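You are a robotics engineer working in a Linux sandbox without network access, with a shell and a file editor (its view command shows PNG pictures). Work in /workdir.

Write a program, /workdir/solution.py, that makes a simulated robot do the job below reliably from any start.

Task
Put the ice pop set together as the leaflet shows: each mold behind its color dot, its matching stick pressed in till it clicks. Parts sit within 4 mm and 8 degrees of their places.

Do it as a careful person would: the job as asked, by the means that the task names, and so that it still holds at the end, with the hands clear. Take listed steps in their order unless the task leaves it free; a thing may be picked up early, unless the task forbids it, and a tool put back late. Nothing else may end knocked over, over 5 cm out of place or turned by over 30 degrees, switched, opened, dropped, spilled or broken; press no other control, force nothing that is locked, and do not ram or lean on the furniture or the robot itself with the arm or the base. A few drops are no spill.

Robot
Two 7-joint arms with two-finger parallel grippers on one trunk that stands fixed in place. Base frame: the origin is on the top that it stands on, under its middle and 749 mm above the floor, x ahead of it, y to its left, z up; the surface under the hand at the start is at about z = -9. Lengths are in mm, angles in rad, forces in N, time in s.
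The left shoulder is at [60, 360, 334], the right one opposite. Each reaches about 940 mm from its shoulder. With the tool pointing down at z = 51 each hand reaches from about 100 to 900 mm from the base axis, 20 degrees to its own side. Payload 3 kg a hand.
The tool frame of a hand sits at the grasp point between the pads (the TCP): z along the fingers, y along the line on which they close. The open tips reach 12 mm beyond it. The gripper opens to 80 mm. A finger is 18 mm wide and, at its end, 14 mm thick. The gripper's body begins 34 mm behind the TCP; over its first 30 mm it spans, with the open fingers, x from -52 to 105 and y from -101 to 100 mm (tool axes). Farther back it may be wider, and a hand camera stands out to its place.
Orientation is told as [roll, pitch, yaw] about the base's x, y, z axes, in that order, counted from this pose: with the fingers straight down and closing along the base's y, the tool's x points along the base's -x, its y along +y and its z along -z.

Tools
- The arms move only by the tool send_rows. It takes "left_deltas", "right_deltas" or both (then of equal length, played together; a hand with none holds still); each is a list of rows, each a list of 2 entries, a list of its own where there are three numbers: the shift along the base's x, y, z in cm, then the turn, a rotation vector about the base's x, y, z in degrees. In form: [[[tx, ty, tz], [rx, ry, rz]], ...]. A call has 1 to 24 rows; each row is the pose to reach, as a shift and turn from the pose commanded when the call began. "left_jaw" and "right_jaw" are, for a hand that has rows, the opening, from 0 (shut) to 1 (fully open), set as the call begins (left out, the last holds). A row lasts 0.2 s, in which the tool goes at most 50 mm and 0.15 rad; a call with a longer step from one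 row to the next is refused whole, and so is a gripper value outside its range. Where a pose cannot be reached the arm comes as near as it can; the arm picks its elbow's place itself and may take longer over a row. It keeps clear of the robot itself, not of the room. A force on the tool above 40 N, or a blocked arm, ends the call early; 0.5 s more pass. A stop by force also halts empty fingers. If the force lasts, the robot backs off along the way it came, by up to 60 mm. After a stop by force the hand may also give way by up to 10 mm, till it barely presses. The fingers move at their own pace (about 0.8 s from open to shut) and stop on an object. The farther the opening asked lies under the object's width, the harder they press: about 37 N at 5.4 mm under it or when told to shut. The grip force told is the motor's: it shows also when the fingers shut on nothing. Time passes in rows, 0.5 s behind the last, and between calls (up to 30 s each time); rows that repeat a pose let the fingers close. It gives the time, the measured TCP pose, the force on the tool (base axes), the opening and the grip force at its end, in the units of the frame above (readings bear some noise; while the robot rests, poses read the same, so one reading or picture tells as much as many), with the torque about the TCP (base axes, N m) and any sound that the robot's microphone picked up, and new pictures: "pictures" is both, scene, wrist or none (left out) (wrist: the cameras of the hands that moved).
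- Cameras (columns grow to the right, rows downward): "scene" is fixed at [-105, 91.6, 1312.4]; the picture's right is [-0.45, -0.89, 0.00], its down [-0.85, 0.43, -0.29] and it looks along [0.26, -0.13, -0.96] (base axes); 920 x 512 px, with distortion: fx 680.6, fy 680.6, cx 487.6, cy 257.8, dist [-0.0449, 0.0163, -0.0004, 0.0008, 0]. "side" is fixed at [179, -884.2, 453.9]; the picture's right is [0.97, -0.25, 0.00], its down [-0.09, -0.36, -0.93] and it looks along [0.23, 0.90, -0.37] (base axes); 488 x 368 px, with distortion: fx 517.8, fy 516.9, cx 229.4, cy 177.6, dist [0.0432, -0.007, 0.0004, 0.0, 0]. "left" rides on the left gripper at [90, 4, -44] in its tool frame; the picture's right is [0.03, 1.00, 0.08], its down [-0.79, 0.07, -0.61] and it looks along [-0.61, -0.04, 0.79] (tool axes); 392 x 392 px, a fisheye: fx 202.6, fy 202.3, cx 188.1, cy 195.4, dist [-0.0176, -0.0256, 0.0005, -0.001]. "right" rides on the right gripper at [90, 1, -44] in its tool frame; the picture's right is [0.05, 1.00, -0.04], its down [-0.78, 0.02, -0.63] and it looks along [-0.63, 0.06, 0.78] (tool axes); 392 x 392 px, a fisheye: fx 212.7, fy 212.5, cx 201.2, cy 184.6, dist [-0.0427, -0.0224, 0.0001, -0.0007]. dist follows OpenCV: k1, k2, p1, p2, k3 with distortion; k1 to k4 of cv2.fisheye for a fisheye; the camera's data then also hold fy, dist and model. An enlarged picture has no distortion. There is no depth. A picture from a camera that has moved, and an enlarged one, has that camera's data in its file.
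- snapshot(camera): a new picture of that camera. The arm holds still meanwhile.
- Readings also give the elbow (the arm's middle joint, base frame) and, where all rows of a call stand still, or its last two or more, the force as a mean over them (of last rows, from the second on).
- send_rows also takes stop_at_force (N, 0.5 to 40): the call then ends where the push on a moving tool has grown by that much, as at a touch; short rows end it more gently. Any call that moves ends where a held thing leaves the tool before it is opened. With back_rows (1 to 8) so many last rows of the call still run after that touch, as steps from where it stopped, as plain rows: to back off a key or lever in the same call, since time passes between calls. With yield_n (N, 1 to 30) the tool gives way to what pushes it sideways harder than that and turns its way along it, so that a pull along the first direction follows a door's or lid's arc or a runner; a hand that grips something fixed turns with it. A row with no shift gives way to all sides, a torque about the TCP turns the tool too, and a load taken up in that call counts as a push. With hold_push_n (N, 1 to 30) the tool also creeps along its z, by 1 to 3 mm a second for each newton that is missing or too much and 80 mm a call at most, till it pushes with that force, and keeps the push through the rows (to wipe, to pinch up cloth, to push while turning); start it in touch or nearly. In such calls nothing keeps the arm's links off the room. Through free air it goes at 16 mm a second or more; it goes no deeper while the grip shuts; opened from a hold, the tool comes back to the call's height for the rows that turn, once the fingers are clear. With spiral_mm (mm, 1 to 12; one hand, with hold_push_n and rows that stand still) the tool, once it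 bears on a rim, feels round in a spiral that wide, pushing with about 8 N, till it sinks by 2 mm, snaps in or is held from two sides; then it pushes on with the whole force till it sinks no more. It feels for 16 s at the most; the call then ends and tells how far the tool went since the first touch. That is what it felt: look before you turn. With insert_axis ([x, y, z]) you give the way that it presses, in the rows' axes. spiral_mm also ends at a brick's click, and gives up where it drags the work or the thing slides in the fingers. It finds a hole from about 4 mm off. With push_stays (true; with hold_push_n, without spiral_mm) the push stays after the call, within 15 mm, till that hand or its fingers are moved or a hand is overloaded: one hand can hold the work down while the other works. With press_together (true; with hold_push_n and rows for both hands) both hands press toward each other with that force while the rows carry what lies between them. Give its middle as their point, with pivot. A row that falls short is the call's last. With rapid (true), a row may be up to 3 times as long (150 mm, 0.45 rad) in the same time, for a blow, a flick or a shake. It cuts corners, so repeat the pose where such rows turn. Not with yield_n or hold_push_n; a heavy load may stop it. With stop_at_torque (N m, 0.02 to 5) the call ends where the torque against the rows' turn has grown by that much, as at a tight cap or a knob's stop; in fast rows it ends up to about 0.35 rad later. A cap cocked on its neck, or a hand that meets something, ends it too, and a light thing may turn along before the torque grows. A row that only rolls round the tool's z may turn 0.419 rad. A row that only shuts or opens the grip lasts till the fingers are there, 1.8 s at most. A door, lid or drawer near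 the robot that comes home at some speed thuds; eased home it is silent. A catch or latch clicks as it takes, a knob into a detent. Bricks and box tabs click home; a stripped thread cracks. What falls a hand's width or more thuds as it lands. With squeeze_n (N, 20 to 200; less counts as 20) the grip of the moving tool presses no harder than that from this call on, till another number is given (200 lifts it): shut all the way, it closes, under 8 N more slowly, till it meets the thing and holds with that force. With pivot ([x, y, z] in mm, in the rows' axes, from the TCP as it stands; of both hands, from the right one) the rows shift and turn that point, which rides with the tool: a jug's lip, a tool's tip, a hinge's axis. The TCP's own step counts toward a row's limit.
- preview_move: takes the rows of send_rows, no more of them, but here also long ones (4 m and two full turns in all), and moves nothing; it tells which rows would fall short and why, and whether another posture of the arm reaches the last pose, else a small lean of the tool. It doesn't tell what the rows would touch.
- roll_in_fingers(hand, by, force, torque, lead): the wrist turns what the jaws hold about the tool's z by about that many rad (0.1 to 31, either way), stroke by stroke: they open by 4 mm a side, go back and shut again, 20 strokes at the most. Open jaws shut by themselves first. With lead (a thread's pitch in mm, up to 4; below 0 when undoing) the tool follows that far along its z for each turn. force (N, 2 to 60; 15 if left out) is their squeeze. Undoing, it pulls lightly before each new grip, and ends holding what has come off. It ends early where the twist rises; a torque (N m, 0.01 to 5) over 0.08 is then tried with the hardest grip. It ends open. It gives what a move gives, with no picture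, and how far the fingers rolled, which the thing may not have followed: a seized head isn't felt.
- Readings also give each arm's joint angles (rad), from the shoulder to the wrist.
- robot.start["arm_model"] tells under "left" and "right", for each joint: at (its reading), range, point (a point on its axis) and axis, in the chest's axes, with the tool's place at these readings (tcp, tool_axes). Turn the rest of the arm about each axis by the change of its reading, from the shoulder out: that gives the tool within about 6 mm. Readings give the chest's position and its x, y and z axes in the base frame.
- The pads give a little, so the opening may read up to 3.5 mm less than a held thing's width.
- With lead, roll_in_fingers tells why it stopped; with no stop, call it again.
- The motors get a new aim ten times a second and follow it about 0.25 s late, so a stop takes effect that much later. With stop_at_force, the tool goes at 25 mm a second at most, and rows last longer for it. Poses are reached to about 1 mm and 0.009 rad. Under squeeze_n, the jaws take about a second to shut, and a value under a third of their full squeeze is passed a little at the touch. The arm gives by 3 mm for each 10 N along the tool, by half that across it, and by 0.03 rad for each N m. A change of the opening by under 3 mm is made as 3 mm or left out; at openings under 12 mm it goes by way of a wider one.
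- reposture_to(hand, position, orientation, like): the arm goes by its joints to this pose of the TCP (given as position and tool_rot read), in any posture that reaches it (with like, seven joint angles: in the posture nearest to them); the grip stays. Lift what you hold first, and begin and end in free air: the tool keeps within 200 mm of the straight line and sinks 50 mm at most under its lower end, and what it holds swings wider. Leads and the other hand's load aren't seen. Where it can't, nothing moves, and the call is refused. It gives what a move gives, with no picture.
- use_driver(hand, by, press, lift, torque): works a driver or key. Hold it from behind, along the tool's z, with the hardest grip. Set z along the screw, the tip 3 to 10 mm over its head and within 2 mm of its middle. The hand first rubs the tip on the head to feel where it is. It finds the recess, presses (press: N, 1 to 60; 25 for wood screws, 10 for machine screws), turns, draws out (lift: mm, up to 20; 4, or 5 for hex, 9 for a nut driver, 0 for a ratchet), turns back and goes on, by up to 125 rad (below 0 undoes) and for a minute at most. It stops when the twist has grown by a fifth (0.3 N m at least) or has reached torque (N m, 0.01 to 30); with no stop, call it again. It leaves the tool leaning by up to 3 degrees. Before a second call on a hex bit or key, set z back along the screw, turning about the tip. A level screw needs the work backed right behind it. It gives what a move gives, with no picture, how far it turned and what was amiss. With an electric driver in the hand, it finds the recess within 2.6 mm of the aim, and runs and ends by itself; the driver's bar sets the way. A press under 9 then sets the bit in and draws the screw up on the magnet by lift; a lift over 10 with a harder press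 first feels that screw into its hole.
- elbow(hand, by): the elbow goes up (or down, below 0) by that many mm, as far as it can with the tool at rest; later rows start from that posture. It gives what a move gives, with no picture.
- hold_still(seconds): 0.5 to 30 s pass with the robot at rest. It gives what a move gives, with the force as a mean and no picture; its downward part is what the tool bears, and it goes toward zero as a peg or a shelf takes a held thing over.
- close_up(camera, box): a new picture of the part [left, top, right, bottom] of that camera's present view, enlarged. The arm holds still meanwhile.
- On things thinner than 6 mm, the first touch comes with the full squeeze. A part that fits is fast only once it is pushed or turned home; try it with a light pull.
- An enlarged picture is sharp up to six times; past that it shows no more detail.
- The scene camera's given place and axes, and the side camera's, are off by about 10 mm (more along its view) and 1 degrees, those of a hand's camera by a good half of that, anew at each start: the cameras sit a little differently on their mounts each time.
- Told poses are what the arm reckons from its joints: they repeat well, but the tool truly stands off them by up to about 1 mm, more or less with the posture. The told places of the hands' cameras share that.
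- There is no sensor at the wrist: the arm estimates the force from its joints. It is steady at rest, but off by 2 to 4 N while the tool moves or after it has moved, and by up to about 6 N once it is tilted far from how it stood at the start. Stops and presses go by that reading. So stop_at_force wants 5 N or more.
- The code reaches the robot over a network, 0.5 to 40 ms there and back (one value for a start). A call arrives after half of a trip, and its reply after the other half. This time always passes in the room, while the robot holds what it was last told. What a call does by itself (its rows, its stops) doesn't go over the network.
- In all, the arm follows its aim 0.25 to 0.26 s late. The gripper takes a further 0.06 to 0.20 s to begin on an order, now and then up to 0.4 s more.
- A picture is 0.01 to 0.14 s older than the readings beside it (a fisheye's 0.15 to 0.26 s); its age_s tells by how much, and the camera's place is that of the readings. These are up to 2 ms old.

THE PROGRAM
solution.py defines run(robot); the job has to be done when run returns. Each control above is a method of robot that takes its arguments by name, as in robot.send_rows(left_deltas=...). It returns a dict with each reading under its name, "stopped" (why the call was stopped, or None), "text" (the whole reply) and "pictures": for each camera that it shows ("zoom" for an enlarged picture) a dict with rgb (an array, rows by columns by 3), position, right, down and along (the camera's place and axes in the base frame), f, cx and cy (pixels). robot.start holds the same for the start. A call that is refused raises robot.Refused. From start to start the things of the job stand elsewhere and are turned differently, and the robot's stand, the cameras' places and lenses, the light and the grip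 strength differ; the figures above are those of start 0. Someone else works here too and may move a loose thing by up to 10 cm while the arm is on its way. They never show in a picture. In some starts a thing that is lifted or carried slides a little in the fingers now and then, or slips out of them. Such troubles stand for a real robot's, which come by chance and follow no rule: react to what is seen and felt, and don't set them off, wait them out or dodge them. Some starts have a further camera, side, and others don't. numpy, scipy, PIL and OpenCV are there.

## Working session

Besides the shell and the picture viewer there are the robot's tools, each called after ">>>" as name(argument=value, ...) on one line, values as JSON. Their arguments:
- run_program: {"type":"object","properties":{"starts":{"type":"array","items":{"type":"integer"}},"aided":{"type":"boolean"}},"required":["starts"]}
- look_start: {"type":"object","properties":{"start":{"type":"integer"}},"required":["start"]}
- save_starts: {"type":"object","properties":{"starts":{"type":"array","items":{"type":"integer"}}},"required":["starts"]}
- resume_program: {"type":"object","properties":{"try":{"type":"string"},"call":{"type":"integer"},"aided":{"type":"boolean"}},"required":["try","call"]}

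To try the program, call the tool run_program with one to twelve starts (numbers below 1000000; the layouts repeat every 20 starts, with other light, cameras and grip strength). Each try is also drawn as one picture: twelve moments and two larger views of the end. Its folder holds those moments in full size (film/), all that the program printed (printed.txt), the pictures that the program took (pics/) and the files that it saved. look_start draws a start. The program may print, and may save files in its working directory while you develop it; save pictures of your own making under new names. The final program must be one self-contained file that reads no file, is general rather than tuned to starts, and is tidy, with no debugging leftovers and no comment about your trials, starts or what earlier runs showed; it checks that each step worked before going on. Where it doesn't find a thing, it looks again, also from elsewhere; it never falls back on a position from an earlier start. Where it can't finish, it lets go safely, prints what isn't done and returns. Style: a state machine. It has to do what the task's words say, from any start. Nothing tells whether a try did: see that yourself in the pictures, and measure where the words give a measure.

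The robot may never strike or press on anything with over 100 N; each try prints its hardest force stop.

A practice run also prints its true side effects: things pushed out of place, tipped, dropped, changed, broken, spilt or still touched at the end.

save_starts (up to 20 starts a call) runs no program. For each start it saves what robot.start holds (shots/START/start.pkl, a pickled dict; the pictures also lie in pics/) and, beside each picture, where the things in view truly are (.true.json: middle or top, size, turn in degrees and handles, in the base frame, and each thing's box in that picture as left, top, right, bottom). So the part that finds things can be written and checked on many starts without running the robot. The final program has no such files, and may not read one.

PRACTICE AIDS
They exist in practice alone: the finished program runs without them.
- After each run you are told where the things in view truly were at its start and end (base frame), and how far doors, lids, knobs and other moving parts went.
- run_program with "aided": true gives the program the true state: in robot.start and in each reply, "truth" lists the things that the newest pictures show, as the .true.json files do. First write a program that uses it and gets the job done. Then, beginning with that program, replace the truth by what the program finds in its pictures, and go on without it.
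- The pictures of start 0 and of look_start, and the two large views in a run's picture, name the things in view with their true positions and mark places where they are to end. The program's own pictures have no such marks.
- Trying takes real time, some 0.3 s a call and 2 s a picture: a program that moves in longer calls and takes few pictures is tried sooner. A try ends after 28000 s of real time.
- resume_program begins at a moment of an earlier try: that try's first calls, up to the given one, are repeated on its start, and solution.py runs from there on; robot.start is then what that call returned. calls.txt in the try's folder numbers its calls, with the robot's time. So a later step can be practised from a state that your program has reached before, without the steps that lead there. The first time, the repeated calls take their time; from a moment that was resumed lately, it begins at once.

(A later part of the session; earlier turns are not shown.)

>>> run_program(starts=[21,23,27,29,24,25], aided=true)

```text
start 21: the program crashed; ended at 145 s after 96 calls; force stops 0; side effects: ip mold yellow is still touched; picture: runs/015_start21/film.png
truly, at the start (base frame, mm): ice pop stand middle [262.0, 22.0, 17.0], turned -159.0 degrees; red ice pop mold middle [243.0, 327.0, 8.0], turned 85.0 degrees; orange ice pop mold middle [234.0, 256.0, 8.0], turned 84.0 degrees; yellow ice pop mold middle [370.0, 410.0, 8.0], turned 86.0 degrees; green ice pop mold middle [375.0, 310.0, 8.0], turned -137.0 degrees; blue ice pop mold middle [376.0, 227.0, 8.0], turned 93.0 degrees; purple ice pop mold middle [251.0, 409.0, 8.0], turned 85.0 degrees; red ice pop stick middle [221.0, -134.0, 55.0], turned 73.0 degrees; orange ice pop stick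 middle [283.0, -280.0, 55.0], turned -94.0 degrees; yellow ice pop stick middle [203.0, -270.0, 55.0], turned 83.0 degrees; green ice pop stick middle [212.0, -202.0, 55.0], turned 83.0 degrees; blue ice pop stick middle [300.0, -145.0, 55.0], turned -99.0 degrees; purple ice pop stick middle [291.0, -212.0, 55.0], turned -82.0 degrees; leaflet middle [524.0, 10.0, 125.0], turned -94.0 degrees; mold tray middle [304.0, 321.0, -1.0], turned -95.0 degrees
truly, at the end (base frame, mm): ice pop stand middle [262.0, 22.0, 17.0], turned -159.0 degrees; red ice pop mold middle [243.0, 327.0, 8.0], turned 85.0 degrees; orange ice pop mold middle [233.0, 256.0, 8.0], turned 84.0 degrees; yellow ice pop mold middle [212.0, -31.0, 166.0], turned 21.0 degrees; green ice pop mold middle [375.0, 310.0, 8.0], turned -137.0 degrees; blue ice pop mold middle [376.0, 227.0, 8.0], turned 93.0 degrees; purple ice pop mold middle [251.0, 408.0, 8.0], turned 85.0 degrees; red ice pop stick middle [221.0, -134.0, 55.0], turned 73.0 degrees; orange ice pop stick middle [283.0, -280.0, 55.0], turned -94.0 degrees; yellow ice pop stick middle [203.0, -270.0, 55.0], turned 83.0 degrees; green ice pop stick middle [212.0, -202.0, 55.0], turned 83.0 degrees; blue ice pop stick middle [300.0, -145.0, 55.0], turned -99.0 degrees; purple ice pop stick middle [291.0, -212.0, 55.0], turned -82.0 degrees; bamboo drying board middle [252.0, -207.0, 25.0], turned -97.0 degrees; mold tray middle [304.0, 321.0, -1.0], turned -95.0 degrees; leaflet middle [524.0, 10.0, 125.0], turned -94.0 degrees
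Traceback (most recent call last):
  File "solution.py", line 1954, in run
    t=time.process_time(); _G['job']=Job(_Robot(robot)); _G['job'].run(); log('cpu',round(time.process_time()-t),'pictures',_G['n'],'calls',_G['calls'])
                                                         ~~~~~~~~~~~~~^^
  File "solution.py", line 1408, in run
    state = getattr(self, state.name.lower())()
  File "solution.py", line 1901, in g
    r=f(self,*a,**k)
  File "solution.py", line 1782, in carry
    if not self.eyes.refit_stand(self.watch(stand, 125)):
           ~~~~~~~~~~~~~~~~~~~~~^^^^^^^^^^^^^^^^^^^^^^^^
  File "solution.py", line 1902, in g
    if after: after(self,r,*a,**k)
              ~~~~~^^^^^^^^^^^^^^^
  File "solution.py", line 1945, in _st
    t=view.truth.get('ice pop stand'); S=s.table.stand
      ^^^^^^^^^^
AttributeError: 'list' object has no attribute 'truth'

start 23: the program crashed; ended at 132 s after 83 calls; force stops 0; side effects: ip mold red is still touched; picture: runs/015_start23/film.png
truly, at the start (base frame, mm): ice pop stand middle [271.0, -104.0, 19.0], turned 2.0 degrees; red ice pop mold middle [236.0, 178.0, 10.0], turned 90.0 degrees; orange ice pop mold middle [245.0, 83.0, 10.0], turned 98.0 degrees; yellow ice pop mold middle [348.0, 247.0, 10.0], turned 106.0 degrees; green ice pop mold middle [368.0, 180.0, 10.0], turned 81.0 degrees; blue ice pop mold middle [355.0, 99.0, 10.0], turned -4.0 degrees; purple ice pop mold middle [235.0, 258.0, 10.0], turned 90.0 degrees; red ice pop stick middle [288.0, -298.0, 59.0], turned -75.0 degrees; orange ice pop stick middle [244.0, -457.0, 59.0], turned 105.0 degrees; yellow ice pop stick middle [225.0, -389.0, 59.0], turned -59.0 degrees; green ice pop stick middle [306.0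, -367.0, 59.0], turned 105.0 degrees; blue ice pop stick middle [207.0, -320.0, 59.0], turned 115.0 degrees; purple ice pop stick middle [324.0, -436.0, 59.0], turned -75.0 degrees; leaflet middle [552.0, 33.0, 127.0], turned -88.0 degrees; bamboo drying board middle [266.0, -378.0, 28.0], turned -75.0 degrees; mold tray middle [295.0, 178.0, 1.0], turned -90.0 degrees
truly, at the end (base frame, mm): ice pop stand middle [271.0, -104.0, 19.0], turned 2.0 degrees; red ice pop mold middle [202.0, -74.0, 169.0], turned -178.0 degrees; orange ice pop mold middle [245.0, 83.0, 10.0], turned 98.0 degrees; yellow ice pop mold middle [348.0, 247.0, 10.0], turned 106.0 degrees; green ice pop mold middle [368.0, 180.0, 10.0], turned 81.0 degrees; blue ice pop mold middle [355.0, 99.0, 10.0], turned -4.0 degrees; purple ice pop mold middle [235.0, 258.0, 10.0], turned 90.0 degrees; red ice pop stick middle [288.0, -298.0, 59.0], turned -75.0 degrees; orange ice pop stick middle [244.0, -457.0, 59.0], turned 105.0 degrees; yellow ice pop stick middle [225.0, -389.0, 59.0], turned -59.0 degrees; green ice pop stick middle [306.0, -367.0, 59.0], turned 105.0 degrees; blue ice pop stick middle [207.0, -320.0, 59.0], turned 115.0 degrees; purple ice pop stick middle [324.0, -436.0, 59.0], turned -75.0 degrees; bamboo drying board middle [266.0, -378.0, 28.0], turned -75.0 degrees; mold tray middle [295.0, 178.0, 1.0], turned -90.0 degrees; leaflet middle [552.0, 33.0, 127.0], turned -88.0 degrees
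Traceback (most recent call last):
  File "solution.py", line 1954, in run
    t=time.process_time(); _G['job']=Job(_Robot(robot)); _G['job'].run(); log('cpu',round(time.process_time()-t),'pictures',_G['n'],'calls',_G['calls'])
                                                         ~~~~~~~~~~~~~^^
  File "solution.py", line 1408, in run
    state = getattr(self, state.name.lower())()
  File "solution.py", line 1901, in g
    r=f(self,*a,**k)
  File "solution.py", line 1782, in carry
    if not self.eyes.refit_stand(self.watch(stand, 125)):
           ~~~~~~~~~~~~~~~~~~~~~^^^^^^^^^^^^^^^^^^^^^^^^
  File "solution.py", line 1902, in g
    if after: after(self,r,*a,**k)
              ~~~~~^^^^^^^^^^^^^^^
  File "solution.py", line 1945, in _st
    t=view.truth.get('ice pop stand'); S=s.table.stand
      ^^^^^^^^^^
AttributeError: 'list' object has no attribute 'truth'

start 27: the program crashed; ended at 132 s after 94 calls; force stops 0; side effects: ip mold yellow is still touched; picture: runs/015_start27/film.png
truly, at the start (base frame, mm): ice pop stand middle [237.0, 27.0, 23.0], turned 23.0 degrees; red ice pop mold middle [227.0, 280.0, 14.0], turned 93.0 degrees; orange ice pop mold middle [232.0, 195.0, 14.0], turned -87.0 degrees; yellow ice pop mold middle [342.0, 218.0, 14.0], turned 115.0 degrees; green ice pop mold middle [335.0, 297.0, 14.0], turned -78.0 degrees; blue ice pop mold middle [332.0, 386.0, 14.0], turned -88.0 degrees; purple ice pop mold middle [221.0, 366.0, 14.0], turned 93.0 degrees; red ice pop stick middle [284.0, -192.0, 61.0], turned 94.0 degrees; orange ice pop stick middle [365.0, -186.0, 61.0], turned 94.0 degrees; yellow ice pop stick middle [375.0, -323.0, 61.0], turned 94.0 degrees; green ice pop stick middle [294.0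, -329.0, 61.0], turned 94.0 degrees; blue ice pop stick middle [289.0, -261.0, 61.0], turned -75.0 degrees; purple ice pop stick middle [370.0, -255.0, 61.0], turned 94.0 degrees; leaflet middle [565.0, 36.0, 131.0], turned -84.0 degrees; bamboo drying board middle [330.0, -258.0, 31.0], turned -86.0 degrees
truly, at the end (base frame, mm): ice pop stand middle [237.0, 27.0, 23.0], turned 23.0 degrees; red ice pop mold middle [227.0, 280.0, 14.0], turned 93.0 degrees; orange ice pop mold middle [232.0, 195.0, 14.0], turned -87.0 degrees; yellow ice pop mold middle [286.0, 82.0, 172.0], turned 23.0 degrees; green ice pop mold middle [335.0, 297.0, 14.0], turned -78.0 degrees; blue ice pop mold middle [332.0, 386.0, 14.0], turned -88.0 degrees; purple ice pop mold middle [221.0, 366.0, 14.0], turned 93.0 degrees; red ice pop stick middle [284.0, -192.0, 61.0], turned 94.0 degrees; orange ice pop stick middle [365.0, -186.0, 61.0], turned 94.0 degrees; yellow ice pop stick middle [375.0, -323.0, 61.0], turned 94.0 degrees; green ice pop stick middle [294.0, -329.0, 61.0], turned 94.0 degrees; blue ice pop stick middle [289.0, -261.0, 61.0], turned -75.0 degrees; purple ice pop stick middle [370.0, -255.0, 61.0], turned 94.0 degrees; mold tray middle [290.0, 284.0, 5.0], turned -87.0 degrees; leaflet middle [565.0, 36.0, 131.0], turned -84.0 degrees; bamboo drying board middle [330.0, -258.0, 31.0], turned -86.0 degrees
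Traceback (most recent call last):
  File "solution.py", line 1954, in run
    t=time.process_time(); _G['job']=Job(_Robot(robot)); _G['job'].run(); log('cpu',round(time.process_time()-t),'pictures',_G['n'],'calls',_G['calls'])
                                                         ~~~~~~~~~~~~~^^
  File "solution.py", line 1408, in run
    state = getattr(self, state.name.lower())()
  File "solution.py", line 1901, in g
    r=f(self,*a,**k)
  File "solution.py", line 1782, in carry
    if not self.eyes.refit_stand(self.watch(stand, 125)):
           ~~~~~~~~~~~~~~~~~~~~~^^^^^^^^^^^^^^^^^^^^^^^^
  File "solution.py", line 1902, in g
    if after: after(self,r,*a,**k)
              ~~~~~^^^^^^^^^^^^^^^
  File "solution.py", line 1945, in _st
    t=view.truth.get('ice pop stand'); S=s.table.stand
      ^^^^^^^^^^
AttributeError: 'list' object has no attribute 'truth'

start 29: the program crashed; ended at 144 s after 85 calls; force stops 0; side effects: ip mold orange is still touched; picture: runs/015_start29/film.png
truly, at the start (base frame, mm): ice pop stand middle [216.0, -36.0, 19.0], turned -157.0 degrees; red ice pop mold middle [236.0, 244.0, 10.0], turned 86.0 degrees; orange ice pop mold middle [230.0, 168.0, 10.0], turned 59.0 degrees; yellow ice pop mold middle [357.0, 145.0, 10.0], turned -103.0 degrees; green ice pop mold middle [348.0, 320.0, 10.0], turned 86.0 degrees; blue ice pop mold middle [352.0, 254.0, 10.0], turned 83.0 degrees; purple ice pop mold middle [242.0, 319.0, 10.0], turned 86.0 degrees; red ice pop stick middle [288.0, -311.0, 58.0], turned 78.0 degrees; orange ice pop stick middle [206.0, -313.0, 58.0], turned 95.0 degrees; yellow ice pop stick middle [287.0, -241.0, 58.0], turned 91.0 degrees; green ice pop stick middle [207.0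, -382.0, 58.0], turned -89.0 degrees; blue ice pop stick middle [289.0, -381.0, 58.0], turned -89.0 degrees; purple ice pop stick middle [205.0, -243.0, 58.0], turned -89.0 degrees; leaflet middle [511.0, -101.0, 127.0], turned -97.0 degrees; bamboo drying board middle [247.0, -312.0, 27.0], turned -89.0 degrees; mold tray middle [293.0, 239.0, 1.0], turned -94.0 degrees
truly, at the end (base frame, mm): ice pop stand middle [216.0, -36.0, 19.0], turned -157.0 degrees; red ice pop mold middle [236.0, 244.0, 10.0], turned 86.0 degrees; orange ice pop mold middle [228.0, -65.0, 169.0], turned 24.0 degrees; yellow ice pop mold middle [357.0, 145.0, 10.0], turned -103.0 degrees; green ice pop mold middle [348.0, 320.0, 10.0], turned 86.0 degrees; blue ice pop mold middle [352.0, 254.0, 10.0], turned 83.0 degrees; purple ice pop mold middle [242.0, 319.0, 10.0], turned 86.0 degrees; red ice pop stick middle [288.0, -311.0, 58.0], turned 78.0 degrees; orange ice pop stick middle [206.0, -313.0, 58.0], turned 95.0 degrees; yellow ice pop stick middle [287.0, -241.0, 58.0], turned 91.0 degrees; green ice pop stick middle [207.0, -382.0, 58.0], turned -89.0 degrees; blue ice pop stick middle [289.0, -381.0, 58.0], turned -89.0 degrees; purple ice pop stick middle [205.0, -243.0, 58.0], turned -89.0 degrees; bamboo drying board middle [247.0, -312.0, 27.0], turned -89.0 degrees; leaflet middle [511.0, -101.0, 127.0], turned -97.0 degrees; mold tray middle [293.0, 239.0, 1.0], turned -94.0 degrees
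Traceback (most recent call last):
  File "solution.py", line 1954, in run
    t=time.process_time(); _G['job']=Job(_Robot(robot)); _G['job'].run(); log('cpu',round(time.process_time()-t),'pictures',_G['n'],'calls',_G['calls'])
                                                         ~~~~~~~~~~~~~^^
  File "solution.py", line 1408, in run
    state = getattr(self, state.name.lower())()
  File "solution.py", line 1901, in g
    r=f(self,*a,**k)
  File "solution.py", line 1782, in carry
    if not self.eyes.refit_stand(self.watch(stand, 125)):
           ~~~~~~~~~~~~~~~~~~~~~^^^^^^^^^^^^^^^^^^^^^^^^
  File "solution.py", line 1902, in g
    if after: after(self,r,*a,**k)
              ~~~~~^^^^^^^^^^^^^^^
  File "solution.py", line 1945, in _st
    t=view.truth.get('ice pop stand'); S=s.table.stand
      ^^^^^^^^^^
AttributeError: 'list' object has no attribute 'truth'

start 24: the program crashed; ended at 118 s after 82 calls; force stops 0; side effects: ip mold yellow is still touched; picture: runs/015_start24/film.png
truly, at the start (base frame, mm): ice pop stand middle [291.0, -2.0, 20.0], turned 4.0 degrees; red ice pop mold middle [274.0, 303.0, 11.0], turned 90.0 degrees; orange ice pop mold middle [403.0, 224.0, 11.0], turned -75.0 degrees; yellow ice pop mold middle [385.0, 384.0, 11.0], turned -104.0 degrees; green ice pop mold middle [268.0, 231.0, 11.0], turned -98.0 degrees; blue ice pop mold middle [413.0, 299.0, 11.0], turned -91.0 degrees; purple ice pop mold middle [275.0, 383.0, 11.0], turned 90.0 degrees; red ice pop stick middle [283.0, -176.0, 60.0], turned -90.0 degrees; orange ice pop stick middle [284.0, -249.0, 60.0], turned -93.0 degrees; yellow ice pop stick middle [367.0, -319.0, 60.0], turned -95.0 degrees; green ice pop stick middle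 [367.0, -176.0, 60.0], turned 90.0 degrees; blue ice pop stick middle [283.0, -319.0, 60.0], turned -90.0 degrees; purple ice pop stick middle [367.0, -248.0, 60.0], turned 90.0 degrees; leaflet middle [586.0, 22.0, 127.0], turned -92.0 degrees; mold tray middle [333.0, 302.0, 2.0], turned -90.0 degrees; bamboo drying board middle [325.0, -248.0, 29.0], turned -90.0 degrees
truly, at the end (base frame, mm): ice pop stand middle [291.0, -2.0, 20.0], turned 4.0 degrees; red ice pop mold middle [274.0, 303.0, 11.0], turned 90.0 degrees; orange ice pop mold middle [403.0, 224.0, 11.0], turned -75.0 degrees; yellow ice pop mold middle [358.0, 35.0, 170.0], turned 4.0 degrees; green ice pop mold middle [268.0, 231.0, 11.0], turned -98.0 degrees; blue ice pop mold middle [413.0, 299.0, 11.0], turned -91.0 degrees; purple ice pop mold middle [275.0, 383.0, 11.0], turned 90.0 degrees; red ice pop stick middle [283.0, -176.0, 60.0], turned -90.0 degrees; orange ice pop stick middle [284.0, -249.0, 60.0], turned -93.0 degrees; yellow ice pop stick middle [367.0, -319.0, 60.0], turned -95.0 degrees; green ice pop stick middle [367.0, -176.0, 60.0], turned 90.0 degrees; blue ice pop stick middle [283.0, -319.0, 60.0], turned -90.0 degrees; purple ice pop stick middle [367.0, -248.0, 60.0], turned 90.0 degrees; leaflet middle [586.0, 22.0, 127.0], turned -92.0 degrees; mold tray middle [333.0, 302.0, 2.0], turned -90.0 degrees; bamboo drying board middle [325.0, -248.0, 29.0], turned -90.0 degrees
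Traceback (most recent call last):
  File "solution.py", line 1954, in run
    t=time.process_time(); _G['job']=Job(_Robot(robot)); _G['job'].run(); log('cpu',round(time.process_time()-t),'pictures',_G['n'],'calls',_G['calls'])
                                                         ~~~~~~~~~~~~~^^
  File "solution.py", line 1408, in run
    state = getattr(self, state.name.lower())()
  File "solution.py", line 1901, in g
    r=f(self,*a,**k)
  File "solution.py", line 1782, in carry
    if not self.eyes.refit_stand(self.watch(stand, 125)):
           ~~~~~~~~~~~~~~~~~~~~~^^^^^^^^^^^^^^^^^^^^^^^^
  File "solution.py", line 1902, in g
    if after: after(self,r,*a,**k)
              ~~~~~^^^^^^^^^^^^^^^
  File "solution.py", line 1945, in _st
    t=view.truth.get('ice pop stand'); S=s.table.stand
      ^^^^^^^^^^
AttributeError: 'list' object has no attribute 'truth'

start 25: the program crashed; ended at 113 s after 82 calls; force stops 0; side effects: ip mold yellow is still touched; picture: runs/015_start25/film.png
truly, at the start (base frame, mm): ice pop stand middle [364.0, 92.0, 20.0], turned -74.0 degrees; red ice pop mold middle [301.0, 362.0, 12.0], turned 92.0 degrees; orange ice pop mold middle [410.0, 286.0, 12.0], turned 110.0 degrees; yellow ice pop mold middle [417.0, 381.0, 12.0], turned 102.0 degrees; green ice pop mold middle [419.0, 453.0, 12.0], turned -97.0 degrees; blue ice pop mold middle [303.0, 271.0, 12.0], turned 113.0 degrees; purple ice pop mold middle [299.0, 440.0, 12.0], turned 92.0 degrees; red ice pop stick middle [329.0, -159.0, 56.0], turned 83.0 degrees; orange ice pop stick middle [404.0, -93.0, 56.0], turned -89.0 degrees; yellow ice pop stick middle [405.0, -158.0, 56.0], turned -89.0 degrees; green ice pop stick middle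 [330.0, -223.0, 56.0], turned -89.0 degrees; blue ice pop stick middle [406.0, -222.0, 56.0], turned -89.0 degrees; purple ice pop stick middle [328.0, -95.0, 56.0], turned -89.0 degrees; leaflet middle [636.0, 94.0, 130.0], turned -88.0 degrees; mold tray middle [359.0, 364.0, 4.0], turned -88.0 degrees; bamboo drying board middle [367.0, -158.0, 28.0], turned -89.0 degrees
truly, at the end (base frame, mm): ice pop stand middle [364.0, 92.0, 20.0], turned -74.0 degrees; red ice pop mold middle [301.0, 362.0, 12.0], turned 92.0 degrees; orange ice pop mold middle [410.0, 286.0, 12.0], turned 110.0 degrees; yellow ice pop mold middle [408.0, 40.0, 168.0], turned 106.0 degrees; green ice pop mold middle [419.0, 453.0, 12.0], turned -97.0 degrees; blue ice pop mold middle [303.0, 271.0, 12.0], turned 113.0 degrees; purple ice pop mold middle [299.0, 440.0, 12.0], turned 92.0 degrees; red ice pop stick middle [329.0, -159.0, 56.0], turned 83.0 degrees; orange ice pop stick middle [404.0, -93.0, 56.0], turned -89.0 degrees; yellow ice pop stick middle [405.0, -158.0, 56.0], turned -89.0 degrees; green ice pop stick middle [330.0, -223.0, 56.0], turned -89.0 degrees; blue ice pop stick middle [406.0, -222.0, 56.0], turned -89.0 degrees; purple ice pop stick middle [328.0, -95.0, 56.0], turned -89.0 degrees; leaflet middle [636.0, 94.0, 130.0], turned -88.0 degrees; bamboo drying board middle [367.0, -158.0, 28.0], turned -89.0 degrees; mold tray middle [359.0, 364.0, 4.0], turned -88.0 degrees
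Traceback (most recent call last):
  File "solution.py", line 1954, in run
    t=time.process_time(); _G['job']=Job(_Robot(robot)); _G['job'].run(); log('cpu',round(time.process_time()-t),'pictures',_G['n'],'calls',_G['calls'])
                                                         ~~~~~~~~~~~~~^^
  File "solution.py", line 1408, in run
    state = getattr(self, state.name.lower())()
  File "solution.py", line 1901, in g
    r=f(self,*a,**k)
  File "solution.py", line 1782, in carry
    if not self.eyes.refit_stand(self.watch(stand, 125)):
           ~~~~~~~~~~~~~~~~~~~~~^^^^^^^^^^^^^^^^^^^^^^^^
  File "solution.py", line 1902, in g
    if after: after(self,r,*a,**k)
              ~~~~~^^^^^^^^^^^^^^^
  File "solution.py", line 1945, in _st
    t=view.truth.get('ice pop stand'); S=s.table.stand
      ^^^^^^^^^^
AttributeError: 'list' object has no attribute 'truth'
```

```bash
cd /workdir/runs; grep -n "PRINT\|cpu" 015_start*/log.txt | cut -c5-150
```

```text
(no output)
```

```bash
cd /workdir && ls && ls dev dev/src && cat dev/w_log.py && cat dev/build.sh && wc -l dev/src/*
```

```text
__pycache__
dev
pics
runs
shots
solution.py
start0
dev:
ba0.py
ba1.py
ba2.py
build.sh
core.py
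core_old.py
data.py
fake.py
lib0.py
lib1.py
mont.py
ov0.jpg
ov1.jpg
overview.py
p_coll.py
p_flip.py
shape.py
showlog.py
src
src_011
sub.py
t1.py
t10.py
t11.py
t12.py
t13.py
t14.py
t2.py
t3.py
t4.py
t5.py
t6.py
t7.py
t8.py
t9.py
t_survey.py
v.jpg
v1.jpg
vw.py
w_log.py

dev/src:
a_geometry.py
b_shapes.py
c_arm.py
d_view.py
e_stand.py
f_parts.py
g_table.py
h_rig.py
i_plan.py
j_eyes.py
k_job.py


# ======================= DEV WRAPPER =======================
import builtins, pickle, time, os
np.set_printoptions(precision=1,suppress=True,linewidth=170)
_LOG=open('log.txt','w'); _G={'n':0,'truth':{},'job':None}
os.makedirs('v',exist_ok=True)
def log(*a):
    _LOG.write('%6.1f '%(_G['job'].rig.reading['t'] if _G['job'] else 0)+' '.join(map(str,a))+'\n'); _LOG.flush()
def print(*a):
    log('PRINT',*a); _G['p']=_G.get('p',0)+1
    if a[0].startswith(('Not done','All molds')): builtins.print(_G['p']-1,'setbacks;',*a)
    elif _G['p']>=CAP: _G['job'].setbacks=99
CAP=10
def _wrap(cls,name,after=None,before=None):
    f=getattr(cls,name)
    def g(self,*a,**k):
        if before: before(self,*a,**k)
        r=f(self,*a,**k)
        if after: after(self,r,*a,**k)
        return r
    setattr(cls,name,g)
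for _s in State:
    if _s is not State.DONE: _wrap(Job,_s.name.lower(),before=lambda self,n=_s.name:log('==',n,self.part,'call',_G['calls']))
class _Robot:
    def __init__(s,r): s.r=r; s.start=r.start; s.Refused=r.Refused; _G['calls']=0
    def __getattr__(s,n):
        def f(**k):
            _G['calls']+=1
            try: o=getattr(s.r,n)(**k)
            except s.r.Refused as e: log('REFUSED',n,e); raise
            _G['last']=n
            if n in('close_up','snapshot'): _G['truth']={t['name']:t for t in o.get('truth') or []}
            return o
        return f
def _note(self,r,hand,aim,o):
    extra=[l for l in o['text'].split('\n') if not l.startswith(('t:','left_','right_','chest','left joints','right joints','stops so far','head pan'))]
    if not r or extra or _G['last']!='reposture_to' and (norm(self.force(hand))>6 or o[hand+'_grasp_force']>5):
        log('   ',_G['last'][:4],hand,self.told_tool(hand)[:3,3],'off',(self.told_tool(hand)-aim)[:3,3],'gap',self.gap(hand),'F',self.force(hand),'' if r else 'NOT REACHED',o['stopped'] or '',extra or '')
_wrap(Rig,'note',_note)
def _swing(self,r,hand,goal,q):
    if abs(self.posture(hand)-q).max()>0.3: log('    posture off',hand,q,self.posture(hand))
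_wrap(Rig,'swing',_swing)
def _look(self,v,name,*a,**k):
    _G['n']+=1; v.n=_G['n']; v.truth=_G['truth']; j=_G['job']; tb=j.table; h=j.mover.hold
    pickle.dump(dict(name=name,png=cv2.imencode('.png',(v.rgb*self.whites[name]).round().astype('u1'))[1],f=v.focal,cx=v.middle[0],cy=v.middle[1],camera=v.camera,white=self.whites[name],blinds=v.blinds,truth=v.truth,
        tools={x:self.tool(x) for x in HANDS},hold=h and (h.hand,str(h.part),h.held),part=str(j.part),
        table=tb and dict(stand=tb.stand,scale=tb.scale,leaflet=tb.leaflet,tray=tb.tray,hues=j.eyes.hues,parts=[(p.color,p.pose,p.home,p.placed) for p in tb.parts])),open('v/%03d.pkl'%v.n,'wb'))
_wrap(Rig,'look',_look)
def _err(part,place,view):
    t=view.truth.get(f'{part.color} ice pop {part.kind}')
    return '' if not t or place is None else 'ERR %s tilt %.0f/%d'%(carry(place,part.shape.middle)-t['centre'],np.degrees(np.arccos(np.clip(place[2,2],-1,1))),t['tilt'])
_fit=fit
def fit(shape,guess,sights,*a,**k):
    r=_fit(shape,guess,sights,*a,**k); _G.setdefault('sup',[]).append(round(float(r[1]),2)); _G['views']=[s.view for s in sights]; return r
def _sup(): return _G.pop('sup',[])
_wrap(Eyes,'refit',lambda s,r,part,guess,views,*a,**k:log('  refit',part,[v.n for v in views],_sup(),np.array(apart(guess,r[0])),_err(part,r[0],views[0])))
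_wrap(Eyes,'search',lambda s,r,part,views,*a,**k:log('  search',part,[v.n for v in views],max(_sup(),default=0),None if r is None else carry(r,part.shape.middle),_err(part,r,views[0])))
def _mh(s,r,hold,views):
    d=hold.held@hold.grasp.tool; log('  hold',hold.hand,[v.n for v in _G['views']],_sup(),d[:3,3],np.degrees(spin(d)),_err(hold.part,s.rig.tool(hold.hand)@hold.held,_G['views'][0]))
_wrap(Eyes,'measure_hold',_mh)
def _st(s,r,view):
    t=view.truth.get('ice pop stand'); S=s.table.stand
    log('  stand',view.n,r,_sup(),S[:3,3],round(np.degrees(spin(S)[2]),1),t and ('TRUE',t['centre'][:2],t['yaw']) or '')
_wrap(Eyes,'refit_stand',_st); _wrap(Eyes,'find_stand',_st)
_wrap(Mover,'plan_pick',lambda s,r,part,place,seat:log('  plan',part,'cost %.1f'%r.cost,r.hand,r.grasp and ('z %.0f w %.0f open %.0f tilt %.0f lift %d'%(r.grasp.tool[2,3],r.grasp.width,r.grasp.opening,np.degrees(np.arccos(min(1,-(place@r.grasp.tool)[2,2]))),r.lift)),r.posture))
_wrap(Mover,'watch',lambda s,r,seat:log('  watch',r,(s.rig.camera(OTHER[s.hold.hand])-seat)[:3,3]@s.rig.tool(s.hold.hand)[:3,:3]))
_cal=calibrate
def calibrate(*a):
    r=_cal(*a); log('  calibrated',[n[0]+str(len(s.slots)) for n,_,s in a[0]],r[0][:3,3],round(r[1],3),'rms %.3f'%r[4]); return r
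def run(robot):
    t=time.process_time(); _G['job']=Job(_Robot(robot)); _G['job'].run(); log('cpu',round(time.process_time()-t),'pictures',_G['n'],'calls',_G['calls'])
#!/bin/bash
# usage: build.sh [extra dev files appended]
cd /workdir; cat dev/src/[a-z]_*.py > dev/core.py; cat dev/core.py "$@" > solution.py; python3 -m py_compile solution.py
  151 dev/src/a_geometry.py
   56 dev/src/b_shapes.py
  115 dev/src/c_arm.py
   68 dev/src/d_view.py
  112 dev/src/e_stand.py
  204 dev/src/f_parts.py
  155 dev/src/g_table.py
  110 dev/src/h_rig.py
  303 dev/src/i_plan.py
   86 dev/src/j_eyes.py
  522 dev/src/k_job.py
 1882 total
```

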